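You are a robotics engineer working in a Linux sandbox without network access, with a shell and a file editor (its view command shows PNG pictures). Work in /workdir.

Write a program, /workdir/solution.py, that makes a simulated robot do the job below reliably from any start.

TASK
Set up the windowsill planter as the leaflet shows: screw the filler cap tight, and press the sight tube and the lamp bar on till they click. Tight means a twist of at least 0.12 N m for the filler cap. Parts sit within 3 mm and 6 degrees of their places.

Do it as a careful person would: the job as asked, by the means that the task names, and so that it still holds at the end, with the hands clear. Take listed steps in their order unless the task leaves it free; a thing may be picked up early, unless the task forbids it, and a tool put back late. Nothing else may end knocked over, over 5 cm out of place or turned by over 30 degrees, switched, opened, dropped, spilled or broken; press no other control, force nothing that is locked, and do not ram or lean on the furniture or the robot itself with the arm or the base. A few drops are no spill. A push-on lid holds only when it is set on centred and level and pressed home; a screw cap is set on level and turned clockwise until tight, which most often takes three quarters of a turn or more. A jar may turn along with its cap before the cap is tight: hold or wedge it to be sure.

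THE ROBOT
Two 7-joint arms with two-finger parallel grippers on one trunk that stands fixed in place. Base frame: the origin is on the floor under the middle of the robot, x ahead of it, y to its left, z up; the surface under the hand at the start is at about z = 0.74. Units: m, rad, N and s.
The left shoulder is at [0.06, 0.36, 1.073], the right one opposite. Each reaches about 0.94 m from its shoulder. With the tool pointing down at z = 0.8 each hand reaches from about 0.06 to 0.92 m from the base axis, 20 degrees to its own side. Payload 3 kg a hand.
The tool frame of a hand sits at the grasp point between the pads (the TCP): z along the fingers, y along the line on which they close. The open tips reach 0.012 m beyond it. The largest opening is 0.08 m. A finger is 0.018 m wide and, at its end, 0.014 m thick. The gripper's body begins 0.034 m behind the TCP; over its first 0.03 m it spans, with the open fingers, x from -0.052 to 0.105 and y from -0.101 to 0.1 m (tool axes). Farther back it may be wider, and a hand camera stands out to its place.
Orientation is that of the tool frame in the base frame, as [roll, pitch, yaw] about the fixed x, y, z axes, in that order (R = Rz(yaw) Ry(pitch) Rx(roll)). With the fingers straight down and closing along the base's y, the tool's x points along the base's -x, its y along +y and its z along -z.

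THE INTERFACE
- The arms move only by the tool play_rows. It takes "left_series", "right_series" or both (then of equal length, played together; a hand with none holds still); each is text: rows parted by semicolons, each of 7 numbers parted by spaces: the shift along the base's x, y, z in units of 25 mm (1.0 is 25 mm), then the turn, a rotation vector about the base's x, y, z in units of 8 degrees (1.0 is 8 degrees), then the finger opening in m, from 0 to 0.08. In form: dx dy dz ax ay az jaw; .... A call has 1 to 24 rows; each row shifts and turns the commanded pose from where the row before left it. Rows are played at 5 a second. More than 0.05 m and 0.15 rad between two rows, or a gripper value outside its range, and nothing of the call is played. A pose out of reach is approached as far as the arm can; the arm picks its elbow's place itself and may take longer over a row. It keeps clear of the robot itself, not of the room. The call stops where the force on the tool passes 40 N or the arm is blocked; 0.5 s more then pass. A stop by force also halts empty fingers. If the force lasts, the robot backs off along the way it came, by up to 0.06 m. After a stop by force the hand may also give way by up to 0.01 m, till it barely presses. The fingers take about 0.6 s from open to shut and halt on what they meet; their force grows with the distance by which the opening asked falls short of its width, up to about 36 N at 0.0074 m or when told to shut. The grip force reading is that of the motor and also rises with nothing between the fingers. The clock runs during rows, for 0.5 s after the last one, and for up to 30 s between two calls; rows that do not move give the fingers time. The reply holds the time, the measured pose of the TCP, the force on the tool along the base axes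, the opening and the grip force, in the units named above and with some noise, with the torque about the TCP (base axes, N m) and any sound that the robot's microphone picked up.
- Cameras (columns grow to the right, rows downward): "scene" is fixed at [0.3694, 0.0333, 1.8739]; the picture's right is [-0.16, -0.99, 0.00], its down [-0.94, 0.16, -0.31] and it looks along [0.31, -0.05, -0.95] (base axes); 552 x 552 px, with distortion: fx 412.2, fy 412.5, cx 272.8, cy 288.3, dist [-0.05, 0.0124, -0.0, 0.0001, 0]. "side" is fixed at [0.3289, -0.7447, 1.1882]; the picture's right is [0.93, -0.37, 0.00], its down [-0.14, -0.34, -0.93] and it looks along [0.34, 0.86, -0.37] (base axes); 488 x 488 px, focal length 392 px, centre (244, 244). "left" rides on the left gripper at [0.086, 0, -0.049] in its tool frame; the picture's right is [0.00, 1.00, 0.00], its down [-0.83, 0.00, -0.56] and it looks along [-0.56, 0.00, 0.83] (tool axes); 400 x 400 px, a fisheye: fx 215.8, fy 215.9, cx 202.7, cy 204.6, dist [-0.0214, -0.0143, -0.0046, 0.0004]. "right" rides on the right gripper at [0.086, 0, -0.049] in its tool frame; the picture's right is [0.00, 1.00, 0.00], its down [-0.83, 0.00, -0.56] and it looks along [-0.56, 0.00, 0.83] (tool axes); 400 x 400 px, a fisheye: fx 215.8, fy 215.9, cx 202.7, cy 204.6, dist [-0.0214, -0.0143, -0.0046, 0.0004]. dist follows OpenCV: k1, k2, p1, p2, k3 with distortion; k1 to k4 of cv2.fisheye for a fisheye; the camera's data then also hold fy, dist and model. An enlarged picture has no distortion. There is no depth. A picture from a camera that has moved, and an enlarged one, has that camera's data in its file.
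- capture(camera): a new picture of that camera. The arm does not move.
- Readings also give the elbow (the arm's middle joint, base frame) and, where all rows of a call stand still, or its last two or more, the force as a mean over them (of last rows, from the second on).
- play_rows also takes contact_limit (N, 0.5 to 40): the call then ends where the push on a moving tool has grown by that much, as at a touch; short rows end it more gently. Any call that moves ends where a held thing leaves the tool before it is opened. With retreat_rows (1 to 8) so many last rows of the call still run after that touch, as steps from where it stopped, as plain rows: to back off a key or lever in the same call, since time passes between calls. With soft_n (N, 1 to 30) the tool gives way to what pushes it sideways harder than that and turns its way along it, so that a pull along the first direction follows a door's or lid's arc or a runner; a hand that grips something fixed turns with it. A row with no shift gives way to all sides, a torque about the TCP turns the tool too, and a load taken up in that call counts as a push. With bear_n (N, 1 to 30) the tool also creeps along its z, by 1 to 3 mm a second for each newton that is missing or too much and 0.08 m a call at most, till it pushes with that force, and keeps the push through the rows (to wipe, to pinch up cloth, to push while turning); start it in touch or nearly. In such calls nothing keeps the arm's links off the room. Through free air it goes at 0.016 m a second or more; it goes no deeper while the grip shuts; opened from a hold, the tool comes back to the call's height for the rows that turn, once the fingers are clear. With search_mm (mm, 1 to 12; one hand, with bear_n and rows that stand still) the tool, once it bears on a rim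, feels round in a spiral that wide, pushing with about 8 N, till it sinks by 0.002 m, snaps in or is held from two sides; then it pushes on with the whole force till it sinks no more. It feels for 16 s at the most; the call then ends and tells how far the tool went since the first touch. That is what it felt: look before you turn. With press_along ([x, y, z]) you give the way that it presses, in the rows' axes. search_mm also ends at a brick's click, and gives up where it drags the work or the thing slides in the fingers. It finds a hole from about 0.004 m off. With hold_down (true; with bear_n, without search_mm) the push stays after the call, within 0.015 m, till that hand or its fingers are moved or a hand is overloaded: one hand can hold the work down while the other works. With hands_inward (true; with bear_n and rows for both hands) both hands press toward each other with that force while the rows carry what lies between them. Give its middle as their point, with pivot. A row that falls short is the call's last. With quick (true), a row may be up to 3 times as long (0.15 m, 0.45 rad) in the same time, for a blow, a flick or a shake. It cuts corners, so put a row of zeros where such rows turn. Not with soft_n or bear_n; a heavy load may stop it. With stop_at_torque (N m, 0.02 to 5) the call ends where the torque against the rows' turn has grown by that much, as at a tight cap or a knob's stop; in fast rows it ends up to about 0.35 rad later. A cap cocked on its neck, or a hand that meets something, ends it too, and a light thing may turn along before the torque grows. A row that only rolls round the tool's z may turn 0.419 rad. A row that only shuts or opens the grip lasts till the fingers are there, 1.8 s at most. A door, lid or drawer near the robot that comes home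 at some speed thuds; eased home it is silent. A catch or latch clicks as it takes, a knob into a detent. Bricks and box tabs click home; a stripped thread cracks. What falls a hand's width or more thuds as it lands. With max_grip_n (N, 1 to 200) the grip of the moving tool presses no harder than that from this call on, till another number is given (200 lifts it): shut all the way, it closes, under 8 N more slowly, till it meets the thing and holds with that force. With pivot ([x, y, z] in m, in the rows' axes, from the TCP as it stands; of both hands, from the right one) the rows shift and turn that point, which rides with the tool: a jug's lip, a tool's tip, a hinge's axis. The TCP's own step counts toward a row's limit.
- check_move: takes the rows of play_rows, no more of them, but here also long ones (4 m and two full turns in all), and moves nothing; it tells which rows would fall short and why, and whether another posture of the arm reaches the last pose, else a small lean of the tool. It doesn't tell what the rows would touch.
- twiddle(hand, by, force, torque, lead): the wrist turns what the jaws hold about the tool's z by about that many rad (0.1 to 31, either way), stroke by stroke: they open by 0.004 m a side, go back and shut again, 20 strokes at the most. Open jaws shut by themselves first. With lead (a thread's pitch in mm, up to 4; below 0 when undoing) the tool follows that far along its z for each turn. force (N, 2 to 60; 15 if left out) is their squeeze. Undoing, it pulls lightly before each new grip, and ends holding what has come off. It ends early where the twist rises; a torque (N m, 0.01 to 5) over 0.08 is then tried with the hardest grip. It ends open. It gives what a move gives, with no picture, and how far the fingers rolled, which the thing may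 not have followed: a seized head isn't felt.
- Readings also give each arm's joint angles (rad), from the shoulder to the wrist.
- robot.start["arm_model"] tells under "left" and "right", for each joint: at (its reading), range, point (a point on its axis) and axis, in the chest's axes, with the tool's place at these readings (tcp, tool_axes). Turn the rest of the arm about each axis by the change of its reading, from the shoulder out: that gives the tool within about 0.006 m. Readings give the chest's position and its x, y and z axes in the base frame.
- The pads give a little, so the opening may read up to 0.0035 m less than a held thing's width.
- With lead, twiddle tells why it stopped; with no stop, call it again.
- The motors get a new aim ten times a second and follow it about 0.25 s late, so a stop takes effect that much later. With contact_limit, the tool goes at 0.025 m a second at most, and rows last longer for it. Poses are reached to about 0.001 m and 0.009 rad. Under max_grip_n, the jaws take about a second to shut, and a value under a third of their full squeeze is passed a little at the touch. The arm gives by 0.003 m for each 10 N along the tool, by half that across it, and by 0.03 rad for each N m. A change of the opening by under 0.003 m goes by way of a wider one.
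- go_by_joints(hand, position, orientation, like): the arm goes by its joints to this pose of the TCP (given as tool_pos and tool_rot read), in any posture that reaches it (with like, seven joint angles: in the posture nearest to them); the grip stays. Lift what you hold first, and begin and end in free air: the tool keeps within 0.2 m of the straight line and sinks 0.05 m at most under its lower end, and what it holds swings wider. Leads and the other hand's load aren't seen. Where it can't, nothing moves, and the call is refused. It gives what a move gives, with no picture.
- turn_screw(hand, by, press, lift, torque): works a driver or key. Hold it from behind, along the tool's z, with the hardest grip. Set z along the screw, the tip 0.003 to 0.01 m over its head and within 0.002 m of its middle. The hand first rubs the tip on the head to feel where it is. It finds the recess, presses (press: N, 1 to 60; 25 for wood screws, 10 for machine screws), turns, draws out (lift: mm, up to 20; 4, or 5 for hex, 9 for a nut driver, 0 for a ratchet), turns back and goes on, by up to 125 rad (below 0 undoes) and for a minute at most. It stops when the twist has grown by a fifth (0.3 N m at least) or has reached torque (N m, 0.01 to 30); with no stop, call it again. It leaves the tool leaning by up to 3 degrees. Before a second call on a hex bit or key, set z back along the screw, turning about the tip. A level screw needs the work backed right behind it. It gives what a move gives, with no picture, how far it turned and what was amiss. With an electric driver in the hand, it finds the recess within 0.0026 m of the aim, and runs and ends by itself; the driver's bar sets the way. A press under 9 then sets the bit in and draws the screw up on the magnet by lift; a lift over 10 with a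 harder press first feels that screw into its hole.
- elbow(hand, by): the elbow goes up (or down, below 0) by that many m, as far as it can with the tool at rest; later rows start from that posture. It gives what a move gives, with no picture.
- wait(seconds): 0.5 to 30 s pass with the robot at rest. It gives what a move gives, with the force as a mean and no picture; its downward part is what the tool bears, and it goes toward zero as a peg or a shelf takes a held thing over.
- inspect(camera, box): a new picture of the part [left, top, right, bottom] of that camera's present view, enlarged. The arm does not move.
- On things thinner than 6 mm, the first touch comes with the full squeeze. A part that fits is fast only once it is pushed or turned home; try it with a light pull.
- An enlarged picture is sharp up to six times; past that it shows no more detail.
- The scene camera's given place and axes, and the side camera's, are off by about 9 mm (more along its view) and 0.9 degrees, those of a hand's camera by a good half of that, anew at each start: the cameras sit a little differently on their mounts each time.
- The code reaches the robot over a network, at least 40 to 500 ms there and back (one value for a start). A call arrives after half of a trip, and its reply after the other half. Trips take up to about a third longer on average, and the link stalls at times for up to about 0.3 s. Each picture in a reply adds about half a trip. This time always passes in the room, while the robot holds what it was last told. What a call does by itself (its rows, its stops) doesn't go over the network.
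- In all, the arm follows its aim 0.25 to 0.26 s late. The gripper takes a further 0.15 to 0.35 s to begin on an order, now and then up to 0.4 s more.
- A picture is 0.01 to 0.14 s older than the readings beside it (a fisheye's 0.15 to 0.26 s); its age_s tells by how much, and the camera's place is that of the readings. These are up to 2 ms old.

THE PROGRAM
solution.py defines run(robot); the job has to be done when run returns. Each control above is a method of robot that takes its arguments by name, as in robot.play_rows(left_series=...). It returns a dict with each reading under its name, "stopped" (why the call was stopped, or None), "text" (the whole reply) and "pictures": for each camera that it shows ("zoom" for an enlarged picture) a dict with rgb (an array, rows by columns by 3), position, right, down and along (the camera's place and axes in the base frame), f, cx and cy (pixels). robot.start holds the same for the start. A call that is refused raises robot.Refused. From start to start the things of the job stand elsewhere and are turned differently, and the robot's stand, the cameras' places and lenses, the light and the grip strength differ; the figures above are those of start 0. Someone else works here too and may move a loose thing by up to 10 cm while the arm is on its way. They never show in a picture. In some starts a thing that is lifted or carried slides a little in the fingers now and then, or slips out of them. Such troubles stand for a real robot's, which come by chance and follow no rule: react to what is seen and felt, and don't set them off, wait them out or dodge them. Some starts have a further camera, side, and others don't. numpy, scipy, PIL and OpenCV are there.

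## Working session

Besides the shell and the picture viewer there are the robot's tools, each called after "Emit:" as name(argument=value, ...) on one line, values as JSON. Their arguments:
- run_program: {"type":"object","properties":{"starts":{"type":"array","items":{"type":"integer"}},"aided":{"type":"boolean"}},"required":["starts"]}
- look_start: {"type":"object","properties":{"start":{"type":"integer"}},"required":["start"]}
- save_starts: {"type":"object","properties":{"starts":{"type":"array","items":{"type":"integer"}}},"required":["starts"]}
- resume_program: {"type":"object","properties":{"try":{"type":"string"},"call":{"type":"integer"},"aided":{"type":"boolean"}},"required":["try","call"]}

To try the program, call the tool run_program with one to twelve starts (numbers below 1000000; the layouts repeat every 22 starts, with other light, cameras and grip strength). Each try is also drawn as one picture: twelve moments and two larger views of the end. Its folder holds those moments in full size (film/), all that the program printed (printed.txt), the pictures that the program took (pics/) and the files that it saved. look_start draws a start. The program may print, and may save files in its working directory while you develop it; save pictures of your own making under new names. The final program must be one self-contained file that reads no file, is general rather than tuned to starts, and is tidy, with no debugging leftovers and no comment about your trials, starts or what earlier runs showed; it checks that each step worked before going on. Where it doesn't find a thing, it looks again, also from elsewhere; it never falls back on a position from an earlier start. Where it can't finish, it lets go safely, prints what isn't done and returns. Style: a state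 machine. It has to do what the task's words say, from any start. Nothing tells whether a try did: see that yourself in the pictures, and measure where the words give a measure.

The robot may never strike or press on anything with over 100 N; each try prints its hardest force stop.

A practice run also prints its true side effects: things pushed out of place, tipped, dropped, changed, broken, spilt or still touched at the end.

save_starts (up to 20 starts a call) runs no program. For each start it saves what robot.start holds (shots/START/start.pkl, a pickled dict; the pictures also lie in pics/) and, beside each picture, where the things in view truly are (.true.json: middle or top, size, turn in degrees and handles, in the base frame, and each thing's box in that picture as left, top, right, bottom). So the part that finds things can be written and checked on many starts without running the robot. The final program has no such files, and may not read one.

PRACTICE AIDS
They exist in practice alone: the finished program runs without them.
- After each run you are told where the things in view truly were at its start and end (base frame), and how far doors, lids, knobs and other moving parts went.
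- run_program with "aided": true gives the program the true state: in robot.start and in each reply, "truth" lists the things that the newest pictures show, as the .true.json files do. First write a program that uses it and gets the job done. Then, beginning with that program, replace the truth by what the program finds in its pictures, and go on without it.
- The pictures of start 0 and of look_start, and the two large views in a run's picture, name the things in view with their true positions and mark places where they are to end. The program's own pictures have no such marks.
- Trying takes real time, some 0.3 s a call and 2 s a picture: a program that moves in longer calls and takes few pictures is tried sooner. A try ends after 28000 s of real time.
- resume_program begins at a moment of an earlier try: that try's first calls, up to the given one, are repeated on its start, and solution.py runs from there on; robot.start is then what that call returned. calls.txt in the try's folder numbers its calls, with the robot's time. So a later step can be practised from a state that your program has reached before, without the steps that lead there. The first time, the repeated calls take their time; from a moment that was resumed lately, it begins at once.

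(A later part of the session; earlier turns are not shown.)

```bash
cd /workdir; sed -n 1,400p dev/f_job.py
```

```text
# ---------------------------------------------------------------- what stands where

DECK_HEIGHT = 0.055
DECKED = SHAPES["tank"] + [solid.altered(lift=DECK_HEIGHT) for solid in SHAPES["deck"]]
BACK_WALL, SIDE_WALL = 0.19, 0.735      # how far the room's walls are behind the leaflet and to its left
SEEN = 0.6                              # the share of a shape's outline that a picture has to show


def fit_mount(views, frame):
    """Finds how a hand camera sits on its mount from its views of the empty tank. Gives that and the tank's frame."""
    inside = views[0].project(frame.out(SKIN["tank"] * (0.7, 0.5, 1)))
    white = np.median(sample(views[0].smooth, inside[None])[0], axis=0)
    hues, mount = [view.without(white) for view in views], np.zeros(6)
    ways = freedoms(frame, x=0.02, y=0.02, yaw=0.05)
    for slack in (0.03, 0.006, 0.003):
        fits = [(view, *locate([view], [TUB], frame, freedoms(frame, None, 0.01, 0.01, 0.01, 0.02, 0.02, 0.05),
                               freedoms(frame, x=slack, y=slack, z=slack / 2, yaw=2 * slack))) for view in hues]
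        fits = [(view, first) for view, first, support in fits if support > SEEN + 0.1]
        if len(fits) < 4:
            raise Trouble("the pictures of the tank do not agree")
        clear, firsts = zip(*fits)
        frame, _ = refine(clear, [TUB], frame, ways, firsts, mount)
        for view in views + hues:
            view.camera = view.given.nudged(mount)

    def socket_seen(guess):
        return sum(match(view.behind([Thing("tub", guess)]), [POST_SOCKET], guess, freedoms(guess, x=0.001, y=0.001))[1]
                   for view in views)

    frame, _ = refine(views + hues, SHAPES["tank"], max(frame, frame @ HALF_TURN, key=socket_seen), ways, None, mount)
    return mount, frame


class Bench:
    """The things on the table: the tank, the parts mounted on it, the loose parts and the rest."""

    def __init__(self):
        self.tank, self.mounted, self.loose, self.fixed, self.refuted = None, [], [], [], []
        self.overhead = self.first_overhead = self.changed = None
        self.drift = np.zeros(3)
        self.sighted = {}       # the frames in which the scene camera saw what no hand camera has measured since

    @property
    def planter(self):
        return [self.tank] + self.mounted if self.tank else []

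    @property
    def things(self):
        return self.fixed + self.loose + self.planter

    def others(self, thing):
        return [other for other in self.things if other is not thing]

    def on_tank(self, kind):
        return next((part for part in self.mounted if part.kind == kind), None)

    def survey(self, robot, wanted):
        """Finds everything afresh with the scene camera."""
        def view_of(picture):
            return View({**picture, "position": picture["position"] + self.drift})

        views = [view_of(robot.capture(camera="scene")["pictures"]["scene"])]
        for x, y in itertools.product((0.47, 0.87), (-0.36, 0.08, 0.52)):
            box = views[0].box(patch_of_table(x, y, 0.22), 0)
            views.append(view_of(robot.inspect(camera="scene", box=box)["pictures"]["zoom"]))
        self.overhead = Overhead(views, wood_colour(views[1:4]), (0.24, -0.62), (1.15, 0.78))
        self.changed = self.first_overhead and self.overhead.change_since(self.first_overhead)
        self.find_tank(self.overhead, anywhere=not self.mounted)
        wanted = wanted + Counter(SCENERY)
        found = recognise(self.overhead, wanted, self.planter, self.refuted, self.loose, self.changed)
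        self.loose = [thing for thing in found if thing.kind in PARTS]
        self.fixed = [thing for thing in found if thing.kind in SCENERY]
        self.sighted = {part: part.frame for part in self.loose if not part.doubtful}
        for thing in self.fixed:
            seen = self.sighted[thing] = self.overhead.fit_to_wood(SHAPES[thing.kind][:1], thing.frame)
            thing.frame = Frame(self.overhead.at_height(seen.p, thing.frame.p[2]), seen.R)
        leaflet = next((thing.frame.p for thing in found if thing.kind == "leaflet"), None)
        if leaflet is None:
            raise Trouble("the leaflet is not to be seen")
        self.fixed += [Thing("wall", upright(leaflet[0] + BACK_WALL, 0, TABLE, -np.pi / 2)),
                       Thing("wall", upright(0.6, leaflet[1] + SIDE_WALL, TABLE))]

    def correct(self, shift):
        """Takes it that the scene camera has seen everything off by a shift, and keeps its picture to compare."""
        self.drift, self.first_overhead = self.drift + shift, self.overhead
        self.overhead.camera = self.overhead.camera.moved(shift)
        for thing in self.loose + self.fixed:
            thing.frame = thing.frame.moved(shift)

    def move_tank(self, frame):
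        for part in self.mounted:
            part.frame = frame @ self.tank.frame.inverse() @ part.frame
        self.tank.frame = frame

    def find_tank(self, overhead, anywhere):
        """Finds the planter. One that is known stays where it was, unless it is plainly seen close by."""
        kind, height = ("deck", DECK_HEIGHT) if self.on_tank("deck") else ("tank", 0)
        found = overhead.search(kind, [rest.raised(height) for rest in standing(kind)],
                                lambda spot: anywhere or self.tank.near(spot, 0.06))
        if found and found[0][0] > (0.7 if anywhere else 1.0):
            frame = found[0][1]
            self.tank = self.tank or Thing("tank", frame)
            before = self.tank.frame.yaw
            self.move_tank(upright(*frame.p[:2], TABLE, before + wrap(frame.yaw - before, np.pi)))
        elif anywhere:
            raise Trouble("the tank is not to be seen")

    def measure_tank(self, views, slack, pivot=None, swivel=0.0):
        """Fits the planter near where it was, if the views show enough of it; it may have swivelled about a pivot."""
        solids = DECKED if self.on_tank("deck") else SHAPES["tank"]
        views = [view.behind(part for part in self.mounted + self.loose if part is not self.on_tank("deck"))
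                 for view in views]
        frame = self.tank.frame
        if len(outline(views[0], solids, frame)[0]) < 25:
            return
        frame, support = locate(views, solids, frame, freedoms(frame, x=0.01, y=0.01, z=0.0015, yaw=0.05),
                                freedoms(frame, pivot, x=slack, y=slack, yaw=4 * slack + swivel))
        if support < SEEN - 0.15:
            raise Trouble("the tank is not where it was")
        self.move_tank(upright(*frame.p[:2], TABLE, frame.yaw))

    def centred_on_pot(self, views, seat):
        """A seat shifted with the rim of the pot there, if the views show that well."""
        pots = [part.frame for part in self.mounted if part.kind == "pot"]
        pot, rim = min(pots, key=lambda frame: norm(frame.p - seat.p)), SHAPES["pot"][1:]
        views = [view.behind(part for part in self.mounted if HANDLING[part.kind].on == "pot") for view in views]
        frame, support = locate(views, rim, pot, freedoms(pot, x=0.003, y=0.003, z=0.0005),
                                freedoms(pot, x=0.005, y=0.005))
        plain = support > SEEN + 0.1 and len(outline(views[-1], rim, frame)[0]) > 60
        return seat.moved((frame.p - pot.p) * (1, 1, 0)) if plain else seat

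    def leaning_with_post(self, view, seat):
        """A seat on the post, moved as the post leans in its socket."""
        post = self.on_tank("post")
        frame, support = locate([self.screened(view, post)], SHAPES["post"], post.frame,
                                freedoms(post.frame, x=0.003, y=0.003, roll=0.015, pitch=0.015),
                                freedoms(post.frame, x=0.008, y=0.008))
        if support < SEEN:
            raise Trouble("the post is not seen in its socket")
        return frame @ post.frame.inverse() @ seat

    def screened(self, view, thing):
        """A view of a thing, of which its neighbours may hide a part."""
        return view.behind(other for other in self.loose + self.planter
                           if other is not thing and other.near(thing.frame.p, 0.12))

    def measure(self, views, thing, slack):
        """Fits a thing near where it is thought to be. Gives its frame and the fit's support."""
        frame, pivot, tipping = thing.frame, thing.pivot, 0.05 * (thing.frame.tilt > 0.03)
        swivel = 0.12 * bool(HANDLING[thing.kind].spins or tipping)
        ways = freedoms(frame, pivot, 0.01, 0.01, 0.002, tipping * (not thing.lying), tipping, swivel)
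        frame, support = locate([self.screened(view, thing) for view in views], SHAPES[thing.kind], frame, ways,
                                freedoms(frame, pivot, x=slack, y=slack, yaw=swivel))
        return Frame(views[0].at_height(frame.p, max(frame.p[2], TABLE)), frame.R), support

    def refute(self, thing):
        self.refuted.append(thing)
        self.loose = [part for part in self.loose if part is not thing]

    def examine(self, view, part):
        """Finds how a part rests that may have fallen, or that it is not there."""
        screened, pivot, fits = self.screened(view, part), part.pivot, []
        matches = [match(screened, SHAPES[part.kind], rest, freedoms(rest, pivot, x=0.018, y=0.018, yaw=0.12))
                   for rest in rests_near(part)]
        first_seen = part.frame
        for part.frame, _ in sorted(matches, key=lambda entry: -entry[1])[:8]:
            for _ in range(3):
                part.frame, support = self.measure([view], part, 0.003)
            fits.append((support - 0.03 * (part.frame.tilt > 0.03), part.frame))
        support, part.frame = max(fits, key=lambda fit: fit[0])
        part.doubtful = False
        if support < SEEN + 0.1:
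            part.frame = first_seen
            self.refute(part)

    def confirm(self, views, part, slack):
        """Measures a part that has to be there."""
        frame, support = self.measure(views, part, slack)
        if support < SEEN:
            self.refute(part)
            raise Trouble(f"the {part.kind} is not where it was")
        part.frame = frame

    def refresh(self, view, part):
        """Corrects the places of a part and of what stands round it."""
        for thing in self.loose:
            if (thing is not part and norm(thing.frame.p - part.frame.p) < 0.2
                    and self.screened(view, thing).visible(thing.skin).mean() > 0.9):
                frame, support = self.measure([view], thing, 0.015)
                if support > SEEN + 0.1:
                    thing.frame = frame
                    self.sighted.pop(thing, None)
        self.confirm([view], part, 0.02)
        if part in self.sighted:
            self.place_around(part.frame.p, self.sighted.pop(part).p)

    def place_around(self, spot, sighted_spot):
        """Places the things near a measured spot as the scene camera saw them from that spot."""
        for thing, seen in self.sighted.items():
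            if thing.near(spot, 0.12):
                offset = seen.p - self.overhead.at_height(sighted_spot, seen.p[2])
                thing.frame = thing.frame.moved((spot + offset - thing.frame.p) * (1, 1, 0))


# ---------------------------------------------------------------- the job

def seat_at(spot, height):
    return Frame(vec(*spot, height) / 1000)


# The leaflet's order: each part with its seat in the tank's frame.
STEPS = [Thing("float", seat_at(WELL, 5)), Thing("deck", seat_at((0, 0), 55)),
         Thing("cap", seat_at(NECK, 72.7)), Thing("tube", seat_at(WELL, 65)),
         *[Thing(kind, seat_at(HOLES[hole], height))
           for kind, height in (("pot", 33), ("seedling", 36), ("dome", 65)) for hole in (1, 0, 2)],
         Thing("post", seat_at(SOCKET, 5)), Thing("bar", seat_at((0, 28.8), 195))]
CAP_HOME, CAP_PITCH, CAP_TORQUE, CAP_STROKE = seat_at(NECK, 65), 0.0025, 0.19, 2.6

# Looks at the tank for calibration: its point in the picture's middle, heading, lean and distance.
SIGHTS = [((0, 0), 0, 0, 0.35), ((0, 0.13), 0.3, 0, 0.3), ((0, 0.05), 1.5, 0, 0.2), ((-0.12, 0), 0, -0.2, 0.36),
          ((0, -0.1), -0.3, 0, 0.22), ((0, -0.05), -1.5, 0, 0.33), ((0, 0), -2.9, 0.1, 0.27)]
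# The middles of the squares in which the hand cameras search the table.
TOUR = [(0.5, 0.55), (0.8, 0.55), (0.8, 0.25), (0.5, 0.25), (0.5, -0.05), (0.8, -0.05), (0.8, -0.35), (0.5, -0.35)]
# Sideways offsets, in mm, at which a part that does not go in is tried again.
RETRIES = [(0, 0), (0, 0), (1.3, 0), (-1.3, 0), (0, 1.3), (0, -1.3), (1.7, 1.7), (-1.7, -1.7), (1.7, -1.7), (-1.7, 1.7)]
DEPTH_TOLERANCE = 0.0035
MOST_SETBACKS, MOST_STATES = 7, 400


class Job:
    """The state machine. Each state is a method that gives the next one."""

    def __init__(self, robot):
        self.robot, self.bench = robot, Bench()
        self.arms = [Arm(robot, name) for name in HANDS]
        self.steps = list(STEPS)
        self.plan = self.held = self.seat = self.target = self.sight = None
        self.attempt = self.setbacks = 0
        self.searched = self.looked_closer = self.dragged = self.cap_tight = False
        self.troubles = (Trouble, robot.Refused, ValueError, IndexError, cv2.error)

    def run(self):
        state = self.survey
        for _ in range(MOST_STATES):
            try:
                state = state()
            except self.troubles as trouble:
                self.note(trouble)
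                state = self.recover
            if state is None or self.setbacks > MOST_SETBACKS:
                break
        self.finish()

    # ------------------------------------------------------------ helpers

    def note(self, setback):
        print("Setback:", setback)
        self.setbacks += 1

    @property
    def arm(self):
        """The arm at work."""
        return self.arms[0]

    @property
    def how(self):
        return HANDLING[self.plan.part.kind]

    @property
    def carried(self):
        """The held part in the base frame."""
        return Thing(self.held.kind, self.arm.pose.frame @ self.held.frame)

    @property
    def needed(self):
        return Counter(step.kind for step in self.steps)

    @property
    def missing(self):
        return self.needed - Counter(part.kind for part in self.bench.loose)

    @property
    def candidates(self):
        """The loose parts that would do for the next step."""
        return [part for part in self.bench.loose if part.kind == self.steps[0].kind]

    def holding_at(self, frame):
        """The pose that brings the held part to a frame."""
        return Pose.of(frame @ self.held.frame.inverse(), self.plan.place.heading)

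    def hovering_over(self, frame):
        return self.holding_at(frame).raised(self.how.entry / 1000 + HOVER)

    def use(self, arm):
        if arm is not self.arm:
            self.park(self.arm)
            self.arms.reverse()

    def use_nearer(self, point):
        self.use(min(self.arms, key=lambda arm: norm(arm.shoulder - point)))

    def way_to(self, arm, goal):
        opening = self.how.width if self.held else 1000 * arm.jaw
        return Space(self.bench.things).route(arm, arm.aim, goal, opening, self.held)

    def park(self, arm):
        if norm(arm.aim.p - arm.home.p) > 0.02:
            arm.move(*self.way_to(arm, arm.home) or (arm.aim.level(arm.home.p[2]), arm.home))

    def travel(self, goal):
        way = self.way_to(self.arm, goal)
        if not way:
            raise Trouble("there is no free way for the hand")
        self.arm.move(way[0], way[0], way[1], way[1], goal, speed=0.14 if self.held else 0.2, rest=2)
        self.feel_held()

    def feel_grip(self, kind):
        """Makes sure that the fingers have shut on the right width."""
        if abs(1000 * self.arm.width - HANDLING[kind].width + 1) > 3:
            raise Trouble(f"the {kind} is not between the pads")

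    def feel_held(self):
        if self.held and self.arm.width < 0.005:
            raise Trouble(f"the {self.held.kind} has left the fingers")

    def go_to_see(self, thing, heading):
        """Takes the hand camera to where it sees a thing well, at about that heading if it can."""
        arm, space, points = self.arm, Space(self.bench.things), thing.skin
        middle, distance, options = points.mean(0), 0.17 + 0.4 * np.ptp(SKIN[thing.kind], axis=0).max(), []
        bearing = arm.bearing(middle)
        for way, lean in itertools.product((heading, bearing, bearing + 1.5, bearing - 1.5), (0.1, 0.45)):
            pose = space.vantage(arm, middle, way, lean, distance)
            if pose and self.way_to(arm, pose):
                share = self.bench.screened(arm.imagine(pose), thing).visible(points).mean()
                options.append((share - 0.03 * len(options), pose))
                if share > 0.7:
                    break
        if not options:
            self.bench.refute(thing)
            raise Trouble(f"there is no place to see the {thing.kind} from")
        self.travel(max(options, key=lambda option: option[0])[1])

    def visit(self, part):
        """Measures a loose part with the nearer hand's camera."""
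        self.use_nearer(part.frame.p)
        self.go_to_see(part, self.arm.bearing(part.frame.p))
        (self.bench.examine if part.doubtful else self.bench.refresh)(self.arm.look(), part)

    # ------------------------------------------------------------ finding things

    def survey(self):
        """Takes the arms out of the scene camera's way and finds everything."""
        for arm in self.arms:
            self.park(arm)
        self.bench.survey(self.robot, self.needed)
        self.searched = self.looked_closer = False
        return self.calibrate

    def calibrate(self):
        """Finds how a hand's camera sits on its mount, from several pictures of the tank."""
        waiting = [arm for arm in self.arms if arm.wood is None]
        if not waiting:
            return self.scout
        self.use(waiting[0])
        arm, bench, views = self.arm, self.bench, []
        before = bench.tank.frame.p
        for (ahead, aside), heading, lean, distance in SIGHTS:
            point = bench.tank.frame.p + (ahead, arm.side * aside, 0.03)
            pose = Space(bench.things).vantage(arm, point, arm.bearing(point) + arm.side * heading, lean, distance)
            if pose:
                self.travel(pose)
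                views.append(arm.look())
                if len(views) == 1:
                    bench.find_tank(Overhead(views, wood_colour(views), before - 0.27, before + 0.27), anywhere=False)
        arm.mount, bench.tank.frame = fit_mount(views, bench.tank.frame)
        arm.wood = wood_colour(views)
        if len(waiting) == 2:
            bench.correct(bench.tank.frame.p - before)
        return self.calibrate

    def search(self):
        """Goes over the table with the hand cameras for parts that the scene camera has not found."""
        bench = self.bench
        for x, y in TOUR:
            if not self.missing:
                break
            middle = vec(x, y, TABLE)
            self.use_nearer(middle)
            arm = self.arm
            pose = Space(bench.things).vantage(arm, middle, arm.bearing(middle), -0.1, 0.38)
            if not pose:
                continue
            self.travel(pose)
            views = [arm.look()] + [arm.look(patch_of_table(x + ahead, y + aside, 0.1))
                                    for ahead, aside in itertools.product((-0.09, 0.09), repeat=2)]
            overhead = Overhead(views, arm.wood, middle - 0.21, middle + 0.21)
            for part in recognise(overhead, self.missing, bench.things, changed=bench.changed):
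                part.frame, support = bench.measure([arm.look(part.skin)], part, 0.008)
```

```bash
cd /workdir; sed -n 400,741p dev/f_job.py; cat dev/b_shapes.py
```

```text
                part.frame, support = bench.measure([arm.look(part.skin)], part, 0.008)
                if support > SEEN + 0.15:
                    bench.loose.append(part)
        self.searched = True
        return self.scout

    def scout(self):
        """Looks closely at the lamp post, which is tall enough to be in an arm's way, and at what may have fallen."""
        for part in sorted(self.bench.loose, key=lambda part: part.kind != "post"):
            if part.doubtful or part.kind == "post":
                self.visit(part)
        return self.search if self.missing and not self.searched else self.choose

    def look_closer(self):
        """Measures from near by the parts that no hand seems to get at."""
        for part in self.candidates:
            self.visit(part)
        self.looked_closer = True
        return self.choose

    def search_seat(self):
        """Looks whether a part that is nowhere else has dropped into its seat."""
        part = Thing(self.steps[0].kind, self.bench.tank.frame @ self.steps[0].frame)
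        self.go_to_see(part, self.arm.bearing(part.frame.p))
        if HANDLING[part.kind].click or not self.see_seated(part, SEEN + 0.2):
            raise Trouble(f"no {part.kind} is to be seen")
        self.bench.mounted.append(part)
        self.steps.pop(0)
        return self.choose

    def choose(self):
        """Plans the next move for the leaflet's next step."""
        bench = self.bench
        if bench.on_tank("cap") and not self.cap_tight:
            return self.tighten
        if not self.steps:
            return None
        step, parts = self.steps[0], self.candidates
        if not parts:
            return self.search_seat
        goal = bench.tank.frame @ step.frame
        self.plan = plan_step(self.arms, parts, goal, bench.things, bench.loose, bench.overhead)
        if not self.plan and not self.looked_closer:
            return self.look_closer
        if not self.plan and bench.on_tank("deck") and not self.dragged:
            self.plan = plan_drag(self.arms, parts[0], goal, bench.things, bench.planter)
        if not self.plan:
            raise Trouble(f"no hand can get at the {step.kind}")
        self.use(self.plan.arm)
        return self.approach

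    def approach(self):
        """Looks at the part from near by, and plans again with what is seen."""
        plan, part = self.plan, self.plan.part
        self.arm.jaw = (self.how.width + JAW_PLAYS[0]) / 1000
        self.go_to_see(part, plan.pick.heading)
        self.sight = self.arm.look()
        self.bench.refresh(self.sight, part)
        fresh = plan_move([self.arm], part, plan.goal, self.bench.others(part))
        if not fresh:
            self.note(f"there is less room round the {part.kind} than there seemed to be")
            return self.choose
        self.plan = replace(fresh, purpose=plan.purpose)
        return self.pick

    # ------------------------------------------------------------ moving a part

    def pick(self):
        """Measures the part from right over it, grips it and lifts it."""
        plan, part, arm = self.plan, self.plan.part, self.arm
        arm.jaw = plan.opening / 1000
        self.travel(plan.pick.raised(LIFT))
        close = arm.look(part.skin)
        self.bench.confirm([close], part, 0.005)
        part.frame, _ = self.bench.measure([close, self.sight], part, 0.002)
        plan.pick = Pose.of(part.frame @ plan.load.frame.inverse(), plan.pick.heading)
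        arm.settle(plan.pick.raised(LIFT - 0.004))
        arm.move(plan.pick.raised(0.004), speed=0.025, contact_limit=5)
        if part.lying and not arm.go(plan.pick.raised(-0.002), speed=0.012, contact_limit=3):
            plan.pick = plan.pick.level(arm.pose.p[2] + 0.002)      # the fingertips have met the table
        arm.settle(plan.pick)
        arm.set_jaw(0)
        self.feel_grip(part.kind)
        if plan.purpose == "drag":
            return self.drag
        self.bench.loose.remove(part)
        self.held = Thing(part.kind, arm.pose.frame.inverse() @ part.frame)
        arm.move(arm.aim.raised(LIFT), speed=0.06)
        self.feel_held()
        self.seat, self.attempt = self.bench.tank.frame.inverse() @ plan.goal, 0
        return self.align if plan.purpose == "seat" else self.set_aside

    def peek(self, hover):
        """A pose near the hover pose from which the camera sees past the held part."""
        space = Space(self.bench.things)
        poses = [hover.moved(self.bench.tank.frame.R @ offset / 1000) for offset in self.how.peeks]
        return next((pose for pose in poses if space.free(self.arm, [pose], 0.012, self.how.width, self.held)), hover)

    def see_held(self, view):
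        """Measures how the part sits in the fingers, between which it may have slid or swung."""
        tool, fits = self.arm.pose.frame, []
        solids = LAMP_BAR if self.held.kind == "bar" else SHAPES[self.held.kind]
        for slide, swing in itertools.product((0, 0.013, 0.026), (0, -0.11, 0.11, -0.22, 0.22)):
            guess = (tool @ Frame(np.zeros(3), turn((0, swing, 0))) @ self.held.frame).raised(-slide)
            ways = freedoms(guess, tool, 0.002, 0.0005, 0.002, 0.02, 0.04, 0.01)
            frame, support = locate([view], solids, guess, ways, freedoms(guess, tool, x=0.005, z=0.007, pitch=0.06))
            fits.append((support - 0.6 * abs(swing) - 1.5 * slide, frame))
            if support > 0.93:
                break
        support, frame = max(fits, key=lambda fit: fit[0])
        if support < SEEN:
            raise Trouble(f"the {self.held.kind} is not seen in the fingers")
        self.held.frame = tool.inverse() @ frame

    def see_seat(self, views, slack):
        """Measures what the held part goes on. Gives the seat's frame."""
        bench = self.bench
        if self.how.on == "post":
            return bench.leaning_with_post(views[0], bench.tank.frame @ self.seat)
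        bench.measure_tank(views, slack)
        seat = bench.tank.frame @ self.seat
        return bench.centred_on_pot(views, seat) if self.how.on == "pot" else seat

    def align(self):
        """Measures the held part and its seat, from over that."""
        arm = self.arm
        self.travel(self.peek(self.hovering_over(self.bench.tank.frame @ self.seat)))
        wide = arm.look().behind([self.carried])
        target = self.see_seat([wide], 0.015)
        self.travel(self.hovering_over(target))
        close = arm.look(np.vstack([self.carried.skin, Thing(self.held.kind, target).skin]))
        self.see_held(close)
        self.target = self.see_seat([wide, close.behind([self.carried])], 0.002)
        return self.lower

    def sink(self, target):
        """Lowers the held part till it meets something; gives how far it stays over the target."""
        arm, goal = self.arm, self.holding_at(target)
        arm.settle(goal.raised(self.how.entry / 1000 + 0.003), self.held.frame.p, 0.0008)
        for _ in range(4):
            before = arm.pose.p[2]
            arm.go(arm.aim.level(goal.p[2] - 0.003), speed=0.012, contact_limit=self.how.push)
            short = self.carried.frame.p[2] - target.p[2]
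            if short < DEPTH_TOLERANCE / 2 or before - arm.pose.p[2] < 0.0007:
                break
        self.feel_held()
        return short

    def centre(self, target):
        """Brings a part that has play in its seat to the middle of that."""
        if norm((self.carried.frame.p - target.p)[:2]) > 0.001:
            self.arm.settle(self.holding_at(target).level(self.arm.pose.p[2] + 0.001), self.held.frame.p, 0.0009)

    def lower(self):
        """Seats the part, and presses it till it clicks if it is one that does."""
        arm, target = self.arm, self.target.moved(vec(*RETRIES[self.attempt], 0) / 1000)
        arm.heard = ""
        short = self.sink(target)
        if self.how.click and short < 2 * DEPTH_TOLERANCE:
            arm.bear(self.how.click)
        seated = "snap" in arm.heard if self.how.click else short < DEPTH_TOLERANCE
        if seated and self.how.on == "pot":
            self.centre(target)
        if seated:
            return self.release
        self.attempt += 1
        arm.move(arm.aim.level(self.hovering_over(self.target).p[2]), speed=0.04)
        if self.attempt == len(RETRIES):
            raise Trouble(f"the {self.held.kind} does not go in")
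        wrong_end = self.held.kind == "tube" and self.plan.part.lying and self.attempt > 1
        return self.lay_back if wrong_end else self.align

    def lay_back(self):
        """Lays down again a fallen tube that does not go on, so as to take it by its other end."""
        self.note("the tube does not go on with this end")
        self.put_back()
        self.bench.loose.append(Thing("tube", self.plan.part.frame @ Frame(2 * MIDDLE["tube"], DOWN)))
        return self.choose

    def let_go(self):
        if self.arm.force[2] > 3:
            self.arm.bear(1.5)
        self.arm.set_jaw(self.plan.opening / 1000)
        self.held = None
        self.arm.move(self.arm.aim.raised(LIFT), speed=0.06, rest=2)

    def set_aside(self):
        """Stands the held part on the table for later."""
        plan = self.plan
        self.travel(self.hovering_over(plan.goal))
        self.see_held(self.arm.look(self.carried.skin))
        if self.sink(plan.goal) > 2 * DEPTH_TOLERANCE:
            raise Trouble(f"something lies where the {plan.part.kind} was to wait")
        self.bench.loose.append(Thing(plan.part.kind, plan.goal))
        self.let_go()
        return self.choose

    def drag(self):
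        """Slides the planter by the deck's fin."""
        arm, bench = self.arm, self.bench
        shift = (self.plan.goal.p - self.plan.part.frame.p) * (1, 1, 0)
        self.dragged = True
        arm.move(arm.aim.moved(shift), speed=0.015, rest=1, contact_limit=10)
        bench.move_tank(bench.tank.frame.moved(shift))
        self.let_go()
        bench.measure_tank([arm.look()], 0.01)
        return self.choose

    def release(self):
        self.bench.mounted.append(Thing(self.steps.pop(0).kind, self.target))
        self.let_go()
        return self.check

    def see_seated(self, part, least=0.3):
        """Whether the hand camera shows a mounted part at its seat."""
        shown, target = HANDLING[part.kind].shown / 1000, part.frame
        solids = [solid.altered(shown) for solid in SHAPES[part.kind] if solid.high > shown]
        points = np.vstack([solid.points for solid in solids])
        frame, support = locate([self.arm.look(target.out(points))], solids, target,
                                freedoms(target, None, 0.002, 0.002, 0.002, 0.02, 0.02, 0.01),
                                freedoms(target, x=0.004, y=0.004))
        sway = 0.015 * (target.p[2] - TABLE)
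        return support > least and norm((frame.out(points) - target.out(points)).mean(0)) < 0.0035 + sway

    def see_planter(self, pivot=None, swivel=0.0):
        bench = self.bench
        self.go_to_see(bench.on_tank("deck") or bench.tank, self.arm.bearing(bench.tank.frame.p))
        bench.measure_tank([self.arm.look()], 0.01, pivot, swivel)

    def check(self):
        """Looks whether the part stayed in its seat; measures the planter now if the next part would hide it."""
        part = self.bench.mounted[-1]
        seated = self.how.click or self.see_seated(part)
        if not seated or any(step.kind in ("deck", "bar") for step in self.steps[:1]):
            self.see_planter()
        if not (seated or self.see_seated(part)):
            self.bench.mounted.pop()
            self.steps.insert(0, Thing(part.kind, self.seat))
            raise Trouble(f"the {part.kind} is not seen in its seat")
        self.setbacks = 0
        return self.survey if self.missing else self.choose

    # ------------------------------------------------------------ the cap

    def cap_grip(self, heading):
        return Pose.at((self.bench.tank.frame @ CAP_HOME).p + 0.0183 * UP, heading)

    def stroke_of(self, arm):
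        """The longest run of headings, clockwise, through which an arm can turn the cap."""
        space = Space(self.bench.others(self.bench.on_tank("cap")))
        headings = arm.bearing(self.cap_grip(0).p) + np.arange(3.6, -3.7, -0.1)
        runs = itertools.groupby(headings, lambda heading: space.free(arm, [self.cap_grip(heading)], 0.004, 44))
        return max((list(run) for free, run in runs if free), key=len, default=[])[1:-1]

    def snug(self):
        """Turns the cap on by small steps under a firm push; whether the twist rose to that of a tight one."""
        arm, twists = self.arm, []
        arm.bear(16)
        for _ in range(30):
            arm.move(Pose.at(arm.aim.p, arm.aim.heading - 0.012))
            twists.append(arm.moment[2])
            if sum(twists[-4:]) > 4 * CAP_TORQUE:
                return True
            if len(twists) > 7 and np.mean(twists[-4:]) < CAP_TORQUE / 4:
                break
        return False

    def turn_cap(self, first, last):
        """One stroke, pressing down so that the tank does not turn along; whether the cap got tight."""
        arm = self.arm
        arm.move(self.cap_grip(first))
        arm.settle(self.cap_grip(first), tolerance=0.001)
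        arm.set_jaw(0)
        self.feel_grip("cap")
        arm.bear(8)
        end = Pose.at(arm.aim.p - CAP_PITCH * (first - last) / (2 * np.pi) * UP, last)
        tight = not arm.go(end, swing=0.55, stop_at_torque=0.11) and self.snug()
        arm.bear(1.5)
        arm.set_jaw(0.046)
        return tight

    def tighten(self):
        """Screws the cap down, stroke by stroke."""
        bench = self.bench
        stroke, arm = max(((self.stroke_of(arm), arm) for arm in self.arms), key=lambda option: len(option[0]))
        if len(stroke) < 5:
            raise Trouble("there is no room to turn the cap")
        self.use(arm)
        middle, half = (stroke[0] + stroke[-1]) / 2, min(stroke[0] - stroke[-1], CAP_STROKE) / 2
        arm.jaw = 0.046
        self.travel(self.cap_grip(middle + half).raised(LIFT))
        bench.measure_tank([arm.look()], 0.015)
        arm.settle(self.cap_grip(middle + half).raised(0.04))
        arm.move(self.cap_grip(middle + half), speed=0.025, contact_limit=5)
        tight = any(self.turn_cap(middle + half, middle - half) for _ in range(int(15 / half)))
        arm.move(arm.aim.raised(LIFT), speed=0.06, rest=2)
        cap = bench.on_tank("cap")
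        cap.frame = bench.tank.frame @ CAP_HOME
        self.cap_tight = tight and self.see_seated(cap)
        self.see_planter(cap.frame, 0.3)
        if not self.cap_tight:
            raise Trouble("the cap is not tight")
        return self.choose

    # ------------------------------------------------------------ when things go wrong

    def put_back(self):
        """Stands a held part where it came from, opens the fingers and draws them up."""
        arm = self.arm
        if self.held and arm.width > 0.005:
            back = Pose.of(self.plan.part.frame @ self.held.frame.inverse(), self.plan.pick.heading)
            high = max(arm.aim.p[2], back.p[2] + 0.22)
            way = self.way_to(arm, back.raised(LIFT)) or (arm.aim.level(high), back.level(high), back.raised(LIFT))
            arm.go(*way, speed=0.1, rest=2)
            arm.go(arm.aim.level(back.p[2] - 0.004), speed=0.02, contact_limit=3)
        self.held = None
        if arm.jaw == 0:
            arm.set_jaw(arm.width + JAW_PLAYS[1] / 1000)
        if arm.aim.p[2] < arm.home.p[2] - LIFT:
            arm.go(arm.aim.raised(LIFT), speed=0.06)

    def recover(self):
        """Frees the hand, so as to look at everything anew and try another way."""
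        unpicked = self.plan and self.plan.part in self.bench.loose
        self.arm.mishaps.append(self.plan.pick if unpicked else self.arm.aim)
        self.put_back()
        return self.survey

    def finish(self):
        """Lets go, takes the hands clear and tells how far the job got."""
        with contextlib.suppress(*self.troubles):
            if self.arm.jaw == 0:
                self.put_back()
        for arm in self.arms:
            with contextlib.suppress(*self.troubles):
                self.park(arm)
        left = [f"seat the {step.kind}" for step in self.steps] + ["tighten the cap"] * (not self.cap_tight)
        print("Not done: " + ", ".join(left) if left else "The planter is set up.")


def run(robot):
    Job(robot).run()


# ---------------------------------------------------------------- shapes (sizes given in mm)

class Solid:
    """A convex upright piece: a rounded oblong whose sides step in with the height.

    The profile lists (height, inset). A solid without a colour is only a line to be seen.
    """

    def __init__(self, colour, half, corner, profile, at=(0, 0)):
        self.colour = colour
        self.half, self.corner, self.at = vec(*half) / 1000, corner / 1000, vec(*at) / 1000
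        self.profile = np.array(profile, float) / 1000
        self.low, self.high = self.profile[[0, -1], 0]
        self.points = np.vstack([self.loop(z, inset) for z, inset in self.profile])

    def loop(self, z, inset):
        angle = (np.arange(40) + 0.5) * np.pi / 20
        way = np.column_stack([np.cos(angle), np.sin(angle)])
        corner = max(self.corner - inset, 0)
        flat = self.at + np.sign(way) * (self.half - inset - corner) + corner * way
        return np.column_stack([flat, np.full(len(flat), z)])

    def inset(self, z):
        return float(np.interp(z, *self.profile.T))

    def altered(self, floor=-1.0, lift=0.0):
        """The part of it that lies above a floor, lifted."""
        floor = max(floor, self.low)
        profile = np.array([(floor, self.inset(floor)), *self.profile[self.profile[:, 0] > floor]]) + (lift, 0)
        return Solid(self.colour, 1000 * self.half, 1000 * self.corner, 1000 * profile, 1000 * self.at)

    def skin(self):
        """Points spread over its sides and top."""
        gap = max(0.005, self.half.min() / 8)
        rings = [self.loop(z, self.inset(z)) for z in np.arange(self.high, self.low, -3 * gap)]
        rings += [self.loop(self.high, inset) for inset in np.arange(2 * gap, self.half.min(), 2 * gap)]
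        points = []
        for ring in rings:
            ring = np.vstack([ring, ring[:1]])
            along = np.cumsum([0, *np.linalg.norm(np.diff(ring, axis=0), axis=1)])
            points += [np.column_stack([np.interp(np.arange(0, along[-1], gap), along, axis) for axis in ring.T])]
        return np.vstack(points)

    def distance(self, points):
        """From each point; zero within."""
        x, y = (np.maximum(np.abs(points[:, i] - self.at[i]) - self.half[i] + self.corner, 0) for i in (0, 1))
        height = np.maximum(self.low - points[:, 2], points[:, 2] - self.high)
        return np.hypot(np.maximum(np.hypot(x, y) - self.corner, 0), np.maximum(height, 0))


def turned(colour, *profile, at=(0, 0)):
    """A round piece from its (height, radius) pairs."""
    widest = max(radius for _, radius in profile)
    return Solid(colour, (widest, widest), widest, [(z, widest - radius) for z, radius in profile], at)


def block(colour, half, low, high, at=(0, 0), corner=0.5):
    return Solid(colour, half, corner, [(low, 0), (high, 0)], at)


WELL, NECK, SOCKET, FIN, LAMP_BLOCK = (-124, -7.5), (124, -7.5), (0, 72), (0, 34), (0, 43.2)
HOLES = ((-70, -7.5), (0, -7.5), (70, -7.5))

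TUB = Solid("white", (150, 58), 7, [(0, 2), (2, 0), (60, 0), (61, 0.7)])
POST_SOCKET = block("white", (11.3, 11.3), 0, 54, SOCKET)
LAMP_BAR = [block("white", (110, 17.8), 2, 10.2, (0, -36.4), corner=10.5),
            block("white", (9, 26), 1, 11.3, (0, 7)), block("white", (11, 11), 0.3, 17.5, LAMP_BLOCK)]
SHAPES = {
    "tub": [TUB],
    "tank": [TUB, POST_SOCKET, block(None, (147, 55), 61, 61, corner=4)],
    "float": [turned("white", (0, 11.4), (2.4, 13.8), (20.6, 13.8), (21.6, 12.8)),
              turned("red", (22, 5.85), (78.2, 5.85), (79.8, 4.3))],
    "deck": [block("green", (149.8, 57.9), 7, 10.7, corner=8),
             block("green", (30, 6), 10.7, 24, FIN, corner=3),
             turned("green", (10.7, 12), (19, 12), at=WELL),
             turned("green", (10.7, 13), (21, 13), at=NECK),
             *[turned("hole", (z, 21.3), at=hole) for hole in HOLES for z in (6.7, 10.7)]],
    "cap": [turned("orange", (0, 17.4), (15, 17.4), (16, 16.4))],
    "tube": [turned("clear", (0, 15.1), (49, 15.1), (50, 14.3))],
    "pot": [turned("dark", (0, 16.8), (32.6, 20.6)), turned("dark", (32.6, 23.35), (41.2, 23.35), (42.5, 22))],
    "seedling": [turned("dark", (0, 12.2), (1, 13), (46.8, 15.5))],
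    "dome": [turned("clear", (0, 27.55), (38, 27.55), (47, 25.3), (52.4, 16)),
             turned("leaf", (52.4, 7.35), (62.5, 7.35), (64.5, 5.4))],
    "post": [block("metal", (7.9, 7.9), 0, 190.5), block("dark", (4.8, 4.8), 190.5, 203)],
    "bar": [solid.altered(solid.high - 0.001) for solid in LAMP_BAR],   # its sides lie in the shade
    "leaflet": [block("white", (212, 44), -1, 0, (0, 44)), block(None, (300, 100), -1, -1, (0, 180))],
    "yellow tray": [block("yellow", (170, 131), 0, 10, corner=12)],
    "blue tray": [block("blue", (170, 131), 0, 10, corner=12)],
}


def walls(length, width, height):
    return [block("wall", half, 0, height, (side * x, side * y)) for side in (-1, 1)
            for half, x, y in (((length, 1.5), 0, width - 1.5), ((1.5, width), length - 1.5, 0))]


# What the hand has to keep clear of, where that differs from what is seen.
BULK = {**{kind: [solid for solid in solids if solid.colour not in (None, "hole")] for kind, solids in SHAPES.items()},
        "tank": walls(150, 58, 61) + [POST_SOCKET],
        "bar": LAMP_BAR,
        "seedling": SHAPES["seedling"] + [turned("leaf", (47, 16), (68, 16))],
        "leaflet": [block("white", (211, 149), -120, 0, (0, 149)), block("white", (211, 20), -1, 0, (0, 20))],
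        "wall": [block("white", (700, 200), 0, 400, (0, 200))],
        "yellow tray": walls(168, 130, 8.5), "blue tray": walls(168, 130, 8.5)}
SKIN = {kind: np.vstack([solid.skin() for solid in solids]) for kind, solids in BULK.items()}
# The point of each shape that is found by its colour: the middle, but of a dome the knob.
MIDDLE = {kind: UP * max(solid.high for solid in solids) * (0.9 if kind == "dome" else 0.5)
          for kind, solids in SHAPES.items()}
# How far the parts that can topple are tilted when they lie on their sides.
LYING = {"float": 1.69, "tube": 1.57, "pot": 1.38, "seedling": 1.52, "dome": 1.57, "post": 1.57}

# The gripper's blocks stand in a frame whose z points back from the TCP, x away from the camera.
BACKWARD = Frame(np.zeros(3), DOWN)
HAND_BODY = [block("hand", (24, 102), 34, 112, corner=10), block("hand", (14, 17), 42, 82, (38, 0))]
HAND_CAMERA = block("hand", (41, 21), 41, 95, (-64, 0))


def lowest(solids, frame):
    return min(frame.out(solid.points)[:, 2].min() for solid in solids)


@functools.cache
def finger_blocks(opening):
    """The fingers at an opening in mm."""
    return [solid for side in (-1, 1) for solid in (
        block("hand", (9, 7), -12.3, 9, (0, side * (opening / 2 + 7))),
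        block("hand", (10.5, 10), 9, 34, (0, side * (opening / 2 + 17.5))))]
```

```bash
cd /workdir; cat tmp/r3.py; cat tmp/rep.py | head -60; cat dev/t_trace.py | head -120
```

```text
exec(open('/workdir/tmp/rep.py').read())
s=121; d=f'031_start{s}'; rb,b,T=first_survey(d,s%22); arms=[Arm(rb,h) for h in HANDS]; mounts_of(d,arms[:1],b.tank.frame)
for st in STEPS[:2]:
    p=[t for t in b.loose if t.kind==st.kind][0]; b.loose.remove(p); b.mounted.append(Thing(st.kind,b.tank.frame@st.frame))
cap=[t for t in b.loose if t.kind=='cap'][0]; goal=b.tank.frame@STEPS[2].frame
print([(t.kind,1000*t.frame.p) for t in b.fixed[:3]])
print(show(plan_step(arms,[cap],goal,b.things,b.loose,b.overhead)))
b.refresh(hand_view(f'runs/{d}/pics/128_left.png',arms[0],arms[0].mount,49),cap); print(1000*cap.frame.p,[(t.kind,1000*t.frame.p) for t in b.fixed[:3]])
P=plan_move(arms[:1],cap,goal,b.others(cap)); print(show(P))
S=Space(b.others(cap))
for play in JAW_PLAYS:
  for c,lean,low in grips_of(cap,goal):
    H=S.holds(arms[0],'cap',cap.frame,(lean,low),35+play,LIFT)
    if H:
        w,sp,po=max(H,key=lambda h:h[0]); print(play,lean,low,'n',len(H),'worth %.2f h %.2f'%(w,po.heading),'room %.1f'%(1000*arms[0].posture([po])[0][0]),['%.1f'%(1000*Space([t]).finger_gap(po,35+play,True)) for t in b.fixed[:2]])
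exec(open('/workdir/tmp/lib.py').read())
class Rb:
    def __init__(s,d,n,layout): s.files=[f for f in sorted(glob.glob(f'runs/{d}/pics/*.png')) if int(os.path.basename(f)[:3])>=n]; s.start=pickle.load(open(f'shots/{layout}/start.pkl','rb'))
    def capture(s,camera): return dict(pictures={camera:load(s.files.pop(0))})
    def inspect(s,camera,box): return dict(pictures={'zoom':load(s.files.pop(0))})
def first_survey(d,layout):
    n=int(os.path.basename(sorted(glob.glob(f'runs/{d}/pics/*_zoom.png'))[0])[:3])-1
    rb=Rb(d,n,layout); b=Bench(); b.survey(rb,Counter(s.kind for s in STEPS))
    T=[Thing(kind_of(t),true_frame(t)) for t in tab.truth(layout)]; tank=[t for t in T if t.kind=='tank'][0]
    before=b.tank.frame.p; b.tank.frame=tank.frame; b.correct((tank.frame.p-before)*(1,1,0))
    return rb,b,T
def lean_of(p): return -np.arcsin((about_z(-p.heading)@p.frame.R)[0,2])
def show(P):
    if not P: return 'None'
    return '%s %s worth %.2f h %.2f lean %.2f z %.4f open %d -> h %.2f %s room %.1f'%(P.part.kind,P.arm.name,P.worth,P.pick.heading,lean_of(P.pick),P.pick.p[2],P.opening,P.place.heading,P.purpose,1000*P.arm.posture([P.pick])[0][0])
def hand_view(f,arm,mount=np.zeros(6),width=80):
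    v=View(load(f),mount); tool=v.given@arm.eye.inverse(); v.screens=[(s,tool@BACKWARD) for s in finger_blocks(width)+finger_blocks(max(width-30,0))+HAND_BODY]; v.file=f; return v
def mounts_of(d,arms,tank):
    out={}
    for a in arms:
        fs=[f for f in sorted(glob.glob(f'runs/{d}/pics/*_{a.name}.png')) if int(os.path.basename(f)[:3])>3][:7]
        a.mount,f=fit_mount([hand_view(f,a) for f in fs],tank); out[a.name]=fs[-1]
    return out


# ================= development trace (never part of the final program)
import builtins, os, pickle, signal, sys, time, traceback
np.set_printoptions(suppress=True, precision=1, linewidth=200)
_T = dict(job=None, truth=[], pic=0, fits=[])
def log(*a):
    with open('log.txt', 'a') as f: builtins.print(*a, file=f)
def print(*a):
    builtins.print(*a); log('PRINT', *a)
def _late(*_):
    log('WATCHDOG', [f.name for f in traceback.extract_stack()][-14:]); pickle.dump(_T['fits'], open('fits.pkl', 'wb')); os._exit(3)
signal.signal(signal.SIGALRM, _late); signal.alarm(WATCHDOG if 'WATCHDOG' in globals() else 3000)

class _Robot:
    def __init__(self, robot): self._r = robot; self.start = robot.start; self.Refused = robot.Refused; self.n = 0; self.t = 0
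    def __getattr__(self, name):
        def call(**k):
            w = time.time(); r = getattr(self._r, name)(**k); self.n += 1; self.t = r.get('time_s', self.t)
            h = 'right' if 'right_series' in k else 'left' if 'left_series' in k else _T['job'].arm.name
            with open('calls.log', 'a') as out:
                head = (self.n, '%.1f real %.1f' % (self.t, time.time() - w), '<'.join([f.name for f in traceback.extract_stack(limit=6)][-3::-1]))
                if h + '_tool_rot' in r:
                    f = read_frame(r, h)
                    builtins.print(*head, h[0], 'rows', k.get(h + '_series', '').count(';') + 1, np.round(1000 * f.p, 1), 'h %.2f' % f.yaw, 'F', vec(*r[h + '_ft_force']), 'M', r[h + '_moment'], 'w %.1f' % (1000 * r[h + '_grip_width']), r.get('stopped') or '', r.get('heard') or '', file=out)
                else: builtins.print(*head, name, file=out)
            if r.get('pictures'):
                _T['truth'] = r.get('truth', []); _T['pic'] = self.n
            if h + '_tool_rot' in r and (r.get('stopped') or r.get('heard') or 'out of reach' in r['text']):
                a = _T['job'].arm
                log('     #%d' % self.n, (r.get('stopped') or '').split('): ')[-1][:70], r.get('heard') or '', 'REACH' * ('out of reach' in r['text']), 'F', vec(*r[a.name + '_ft_force']), 'z%.4f' % r[a.name + '_tool_pos'][2])
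            return r
        return call

_view_init = View.__init__
def _init(self, picture, mount=np.zeros(6)):
    _view_init(self, picture, mount); self.number, self.truth = _T['pic'], _T['truth']
    self.meta = {k: v for k, v in picture.items() if k != 'rgb'}; self.mount = mount.copy()
View.__init__ = _init

_KIND = {id(v): k for k, v in SHAPES.items()}; _KIND[id(DECKED)] = 'tank'
def _error(kind, frame, truth):
    pts = frame.out(np.vstack([s.points for s in SHAPES[kind] if s.colour]))
    own = np.vstack([s.points for s in BULK[kind]] + [[(0, 0, 0)]]); mid = frame.out((own.min(0) + own.max(0)) / 2)
    ts = [t for t in truth if t['name'].split()[-1] == kind]
    if not ts: return ''
    t = min(ts, key=lambda t: norm(mid - t['centre']))
    e = 1000 * (mid - t['centre'])
    return 'err %s tilt %.1f/%d' % (e, np.degrees(frame.tilt), t['tilt']) + (' yaw %.1f' % np.degrees(wrap(frame.yaw - np.radians(t['yaw']), np.pi / 2)) if kind in ('tank', 'deck', 'bar', 'post') else '')
_locate = locate
def locate(views, solids, frame, ways, slack):
    out, support = _locate(views, solids, frame, ways, slack)
    who = sys._getframe(1).f_code.co_name
    if who == 'measure': who = sys._getframe(2).f_code.co_name
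    if who == 'confirm': who = 'c_' + sys._getframe(3).f_code.co_name
    kind = _KIND.get(id(solids)) or getattr(sys._getframe(1).f_locals.get('part'), 'kind', 'tank')
    if who not in ('<listcomp>', 'fit_mount', 'examine', '_examined'): log('   fit %-12s %-8s #%s sup %.2f n%s moved %s' % (who, kind, [v.number for v in views], support, [len(outline(v, solids, out)[0]) for v in views], 1000 * (out.p - frame.p)), _error(kind, out, views[0].truth))
    P = lambda f: (f.p, f.R); S = lambda s: dict(s.__dict__, points=None)
    _T['fits'].append(dict(who=who, kind=kind, views=[dict(number=v.number, meta=v.meta, mount=v.mount, truth=v.truth, screens=[(S(s), P(f)) for s, f in v.screens]) for v in views], solids=[S(s) for s in solids], frame=P(frame), ways=ways, slack=slack, out=P(out), support=support))
    return out, support

def _traced(name):
    inner = getattr(Job, name)
    def state(self):
        if name not in ('approach', 'release', 'lower', 'check'): log('%s t=%.0f #%d cpu %.0f' % (name, self.robot.t, self.robot.n, time.process_time()), self.steps[0].kind if self.steps else '')
        try: nxt = inner(self)
        except Exception as e:
            log('  EXC', repr(e), [f.name + ':%d' % f.lineno for f in traceback.extract_tb(e.__traceback__)[1:]]); raise
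        p = self.plan
        if name in ('choose', 'approach') and p and nxt:
            log('  plan %s %s worth %.2f at %.3f,%.3f h %.2f lean %.2f -> h %.2f %s' % (p.part.kind, p.arm.name, p.worth, *p.part.frame.p[:2], p.pick.heading, -np.arcsin((about_z(-p.pick.heading) @ p.pick.frame.R)[0, 2]), p.place.heading, 'open %d ' % p.opening + ('' if p.purpose == 'seat' else p.purpose.upper() + ' %.2f,%.2f' % tuple(p.goal.p[:2]))))
        if name == 'survey': log('  found', ' '.join('%s%s(%.2f,%.2f)' % (t.kind[:4], '?%d' % np.degrees(t.frame.tilt) * t.doubtful, *t.frame.p[:2]) for t in self.bench.things))
        if name == 'calibrate': log('  mount', self.arm.name, 1000 * self.arm.mount, 'drift', 1000 * self.bench.drift, _error('tank', self.bench.tank.frame, _T['truth']))
        if name == 'pick': log('  width %.1f' % (1000 * self.arm.width))
        return nxt
    setattr(Job, name, state)
for _n in STATES if 'STATES' in globals() else 'survey calibrate choose approach pick align lower set_aside drag release check tighten recover search scout search_seat finish lay_back look_closer'.split():
    if hasattr(Job, _n): _traced(_n)
_settle = Arm.settle
def _settled(self, goal, point=np.zeros(3), tolerance=0.0015):
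    n = self.robot.n; _settle(self, goal, point, tolerance)
    with open('calls.log', 'a') as out: builtins.print('   settled in', self.robot.n - n, 'goal', np.round(1000 * goal.p, 1), 'err', 1000 * (self.pose.frame.out(point) - goal.frame.out(point)), 'rot', 1000 * turn_of(self.pose.frame.R @ goal.frame.R.T), file=out)
Arm.settle = _settled
_see_held = Job.see_held
def _seen_held(self, view):
    was = self.held.frame; _see_held(self, view); log('   held moved', 1000 * (self.held.frame.p - was.p), 'turn %.1f' % np.degrees(norm(turn_of(self.held.frame.R @ was.R.T))), 'w %.1f' % (1000 * self.arm.width), _error(self.held.kind, self.carried.frame, view.truth))
Job.see_held = _seen_held
_sink = Job.sink
def _sunk(self, target):
    short = _sink(self, target); log('  sink short %.1f try %d off %s F %s' % (1000 * short, self.attempt, 1000 * (self.carried.frame.p - target.p)[:2], self.arm.force)); return short
Job.sink = _sunk
_examine = Bench.examine
def _examined(self, view, part):
    _examine(self, view, part); log('   examined', part.kind, '#%d' % view.number, 'kept' if part in self.loose else 'REFUTED', 1000 * part.middle, 'sup %.2f' % self.measure([view], part, 0.002)[1], _error(part.kind, part.frame, view.truth))
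Bench.examine = _examined
_snug = Job.snug
def _snugged(self):
    h = self.arm.aim.heading; ok = _snug(self); log('  snug', ok, 'by %.3f' % (h - self.arm.aim.heading), 'F', self.arm.force, 'Mz %.2f' % self.arm.moment[2], 'z %.4f' % self.arm.pose.p[2]); return ok
Job.snug = _snugged

def run(robot):
    robot = _Robot(robot); job = _T['job'] = Job(robot)
    try: job.run()
    finally:
        pickle.dump(_T['fits'], open('fits.pkl', 'wb'))
        T = robot.capture(camera='scene').get('truth', [])
        log('END t=%.0f calls %d cpu %.0f' % (robot.t, robot.n, time.process_time()))
```

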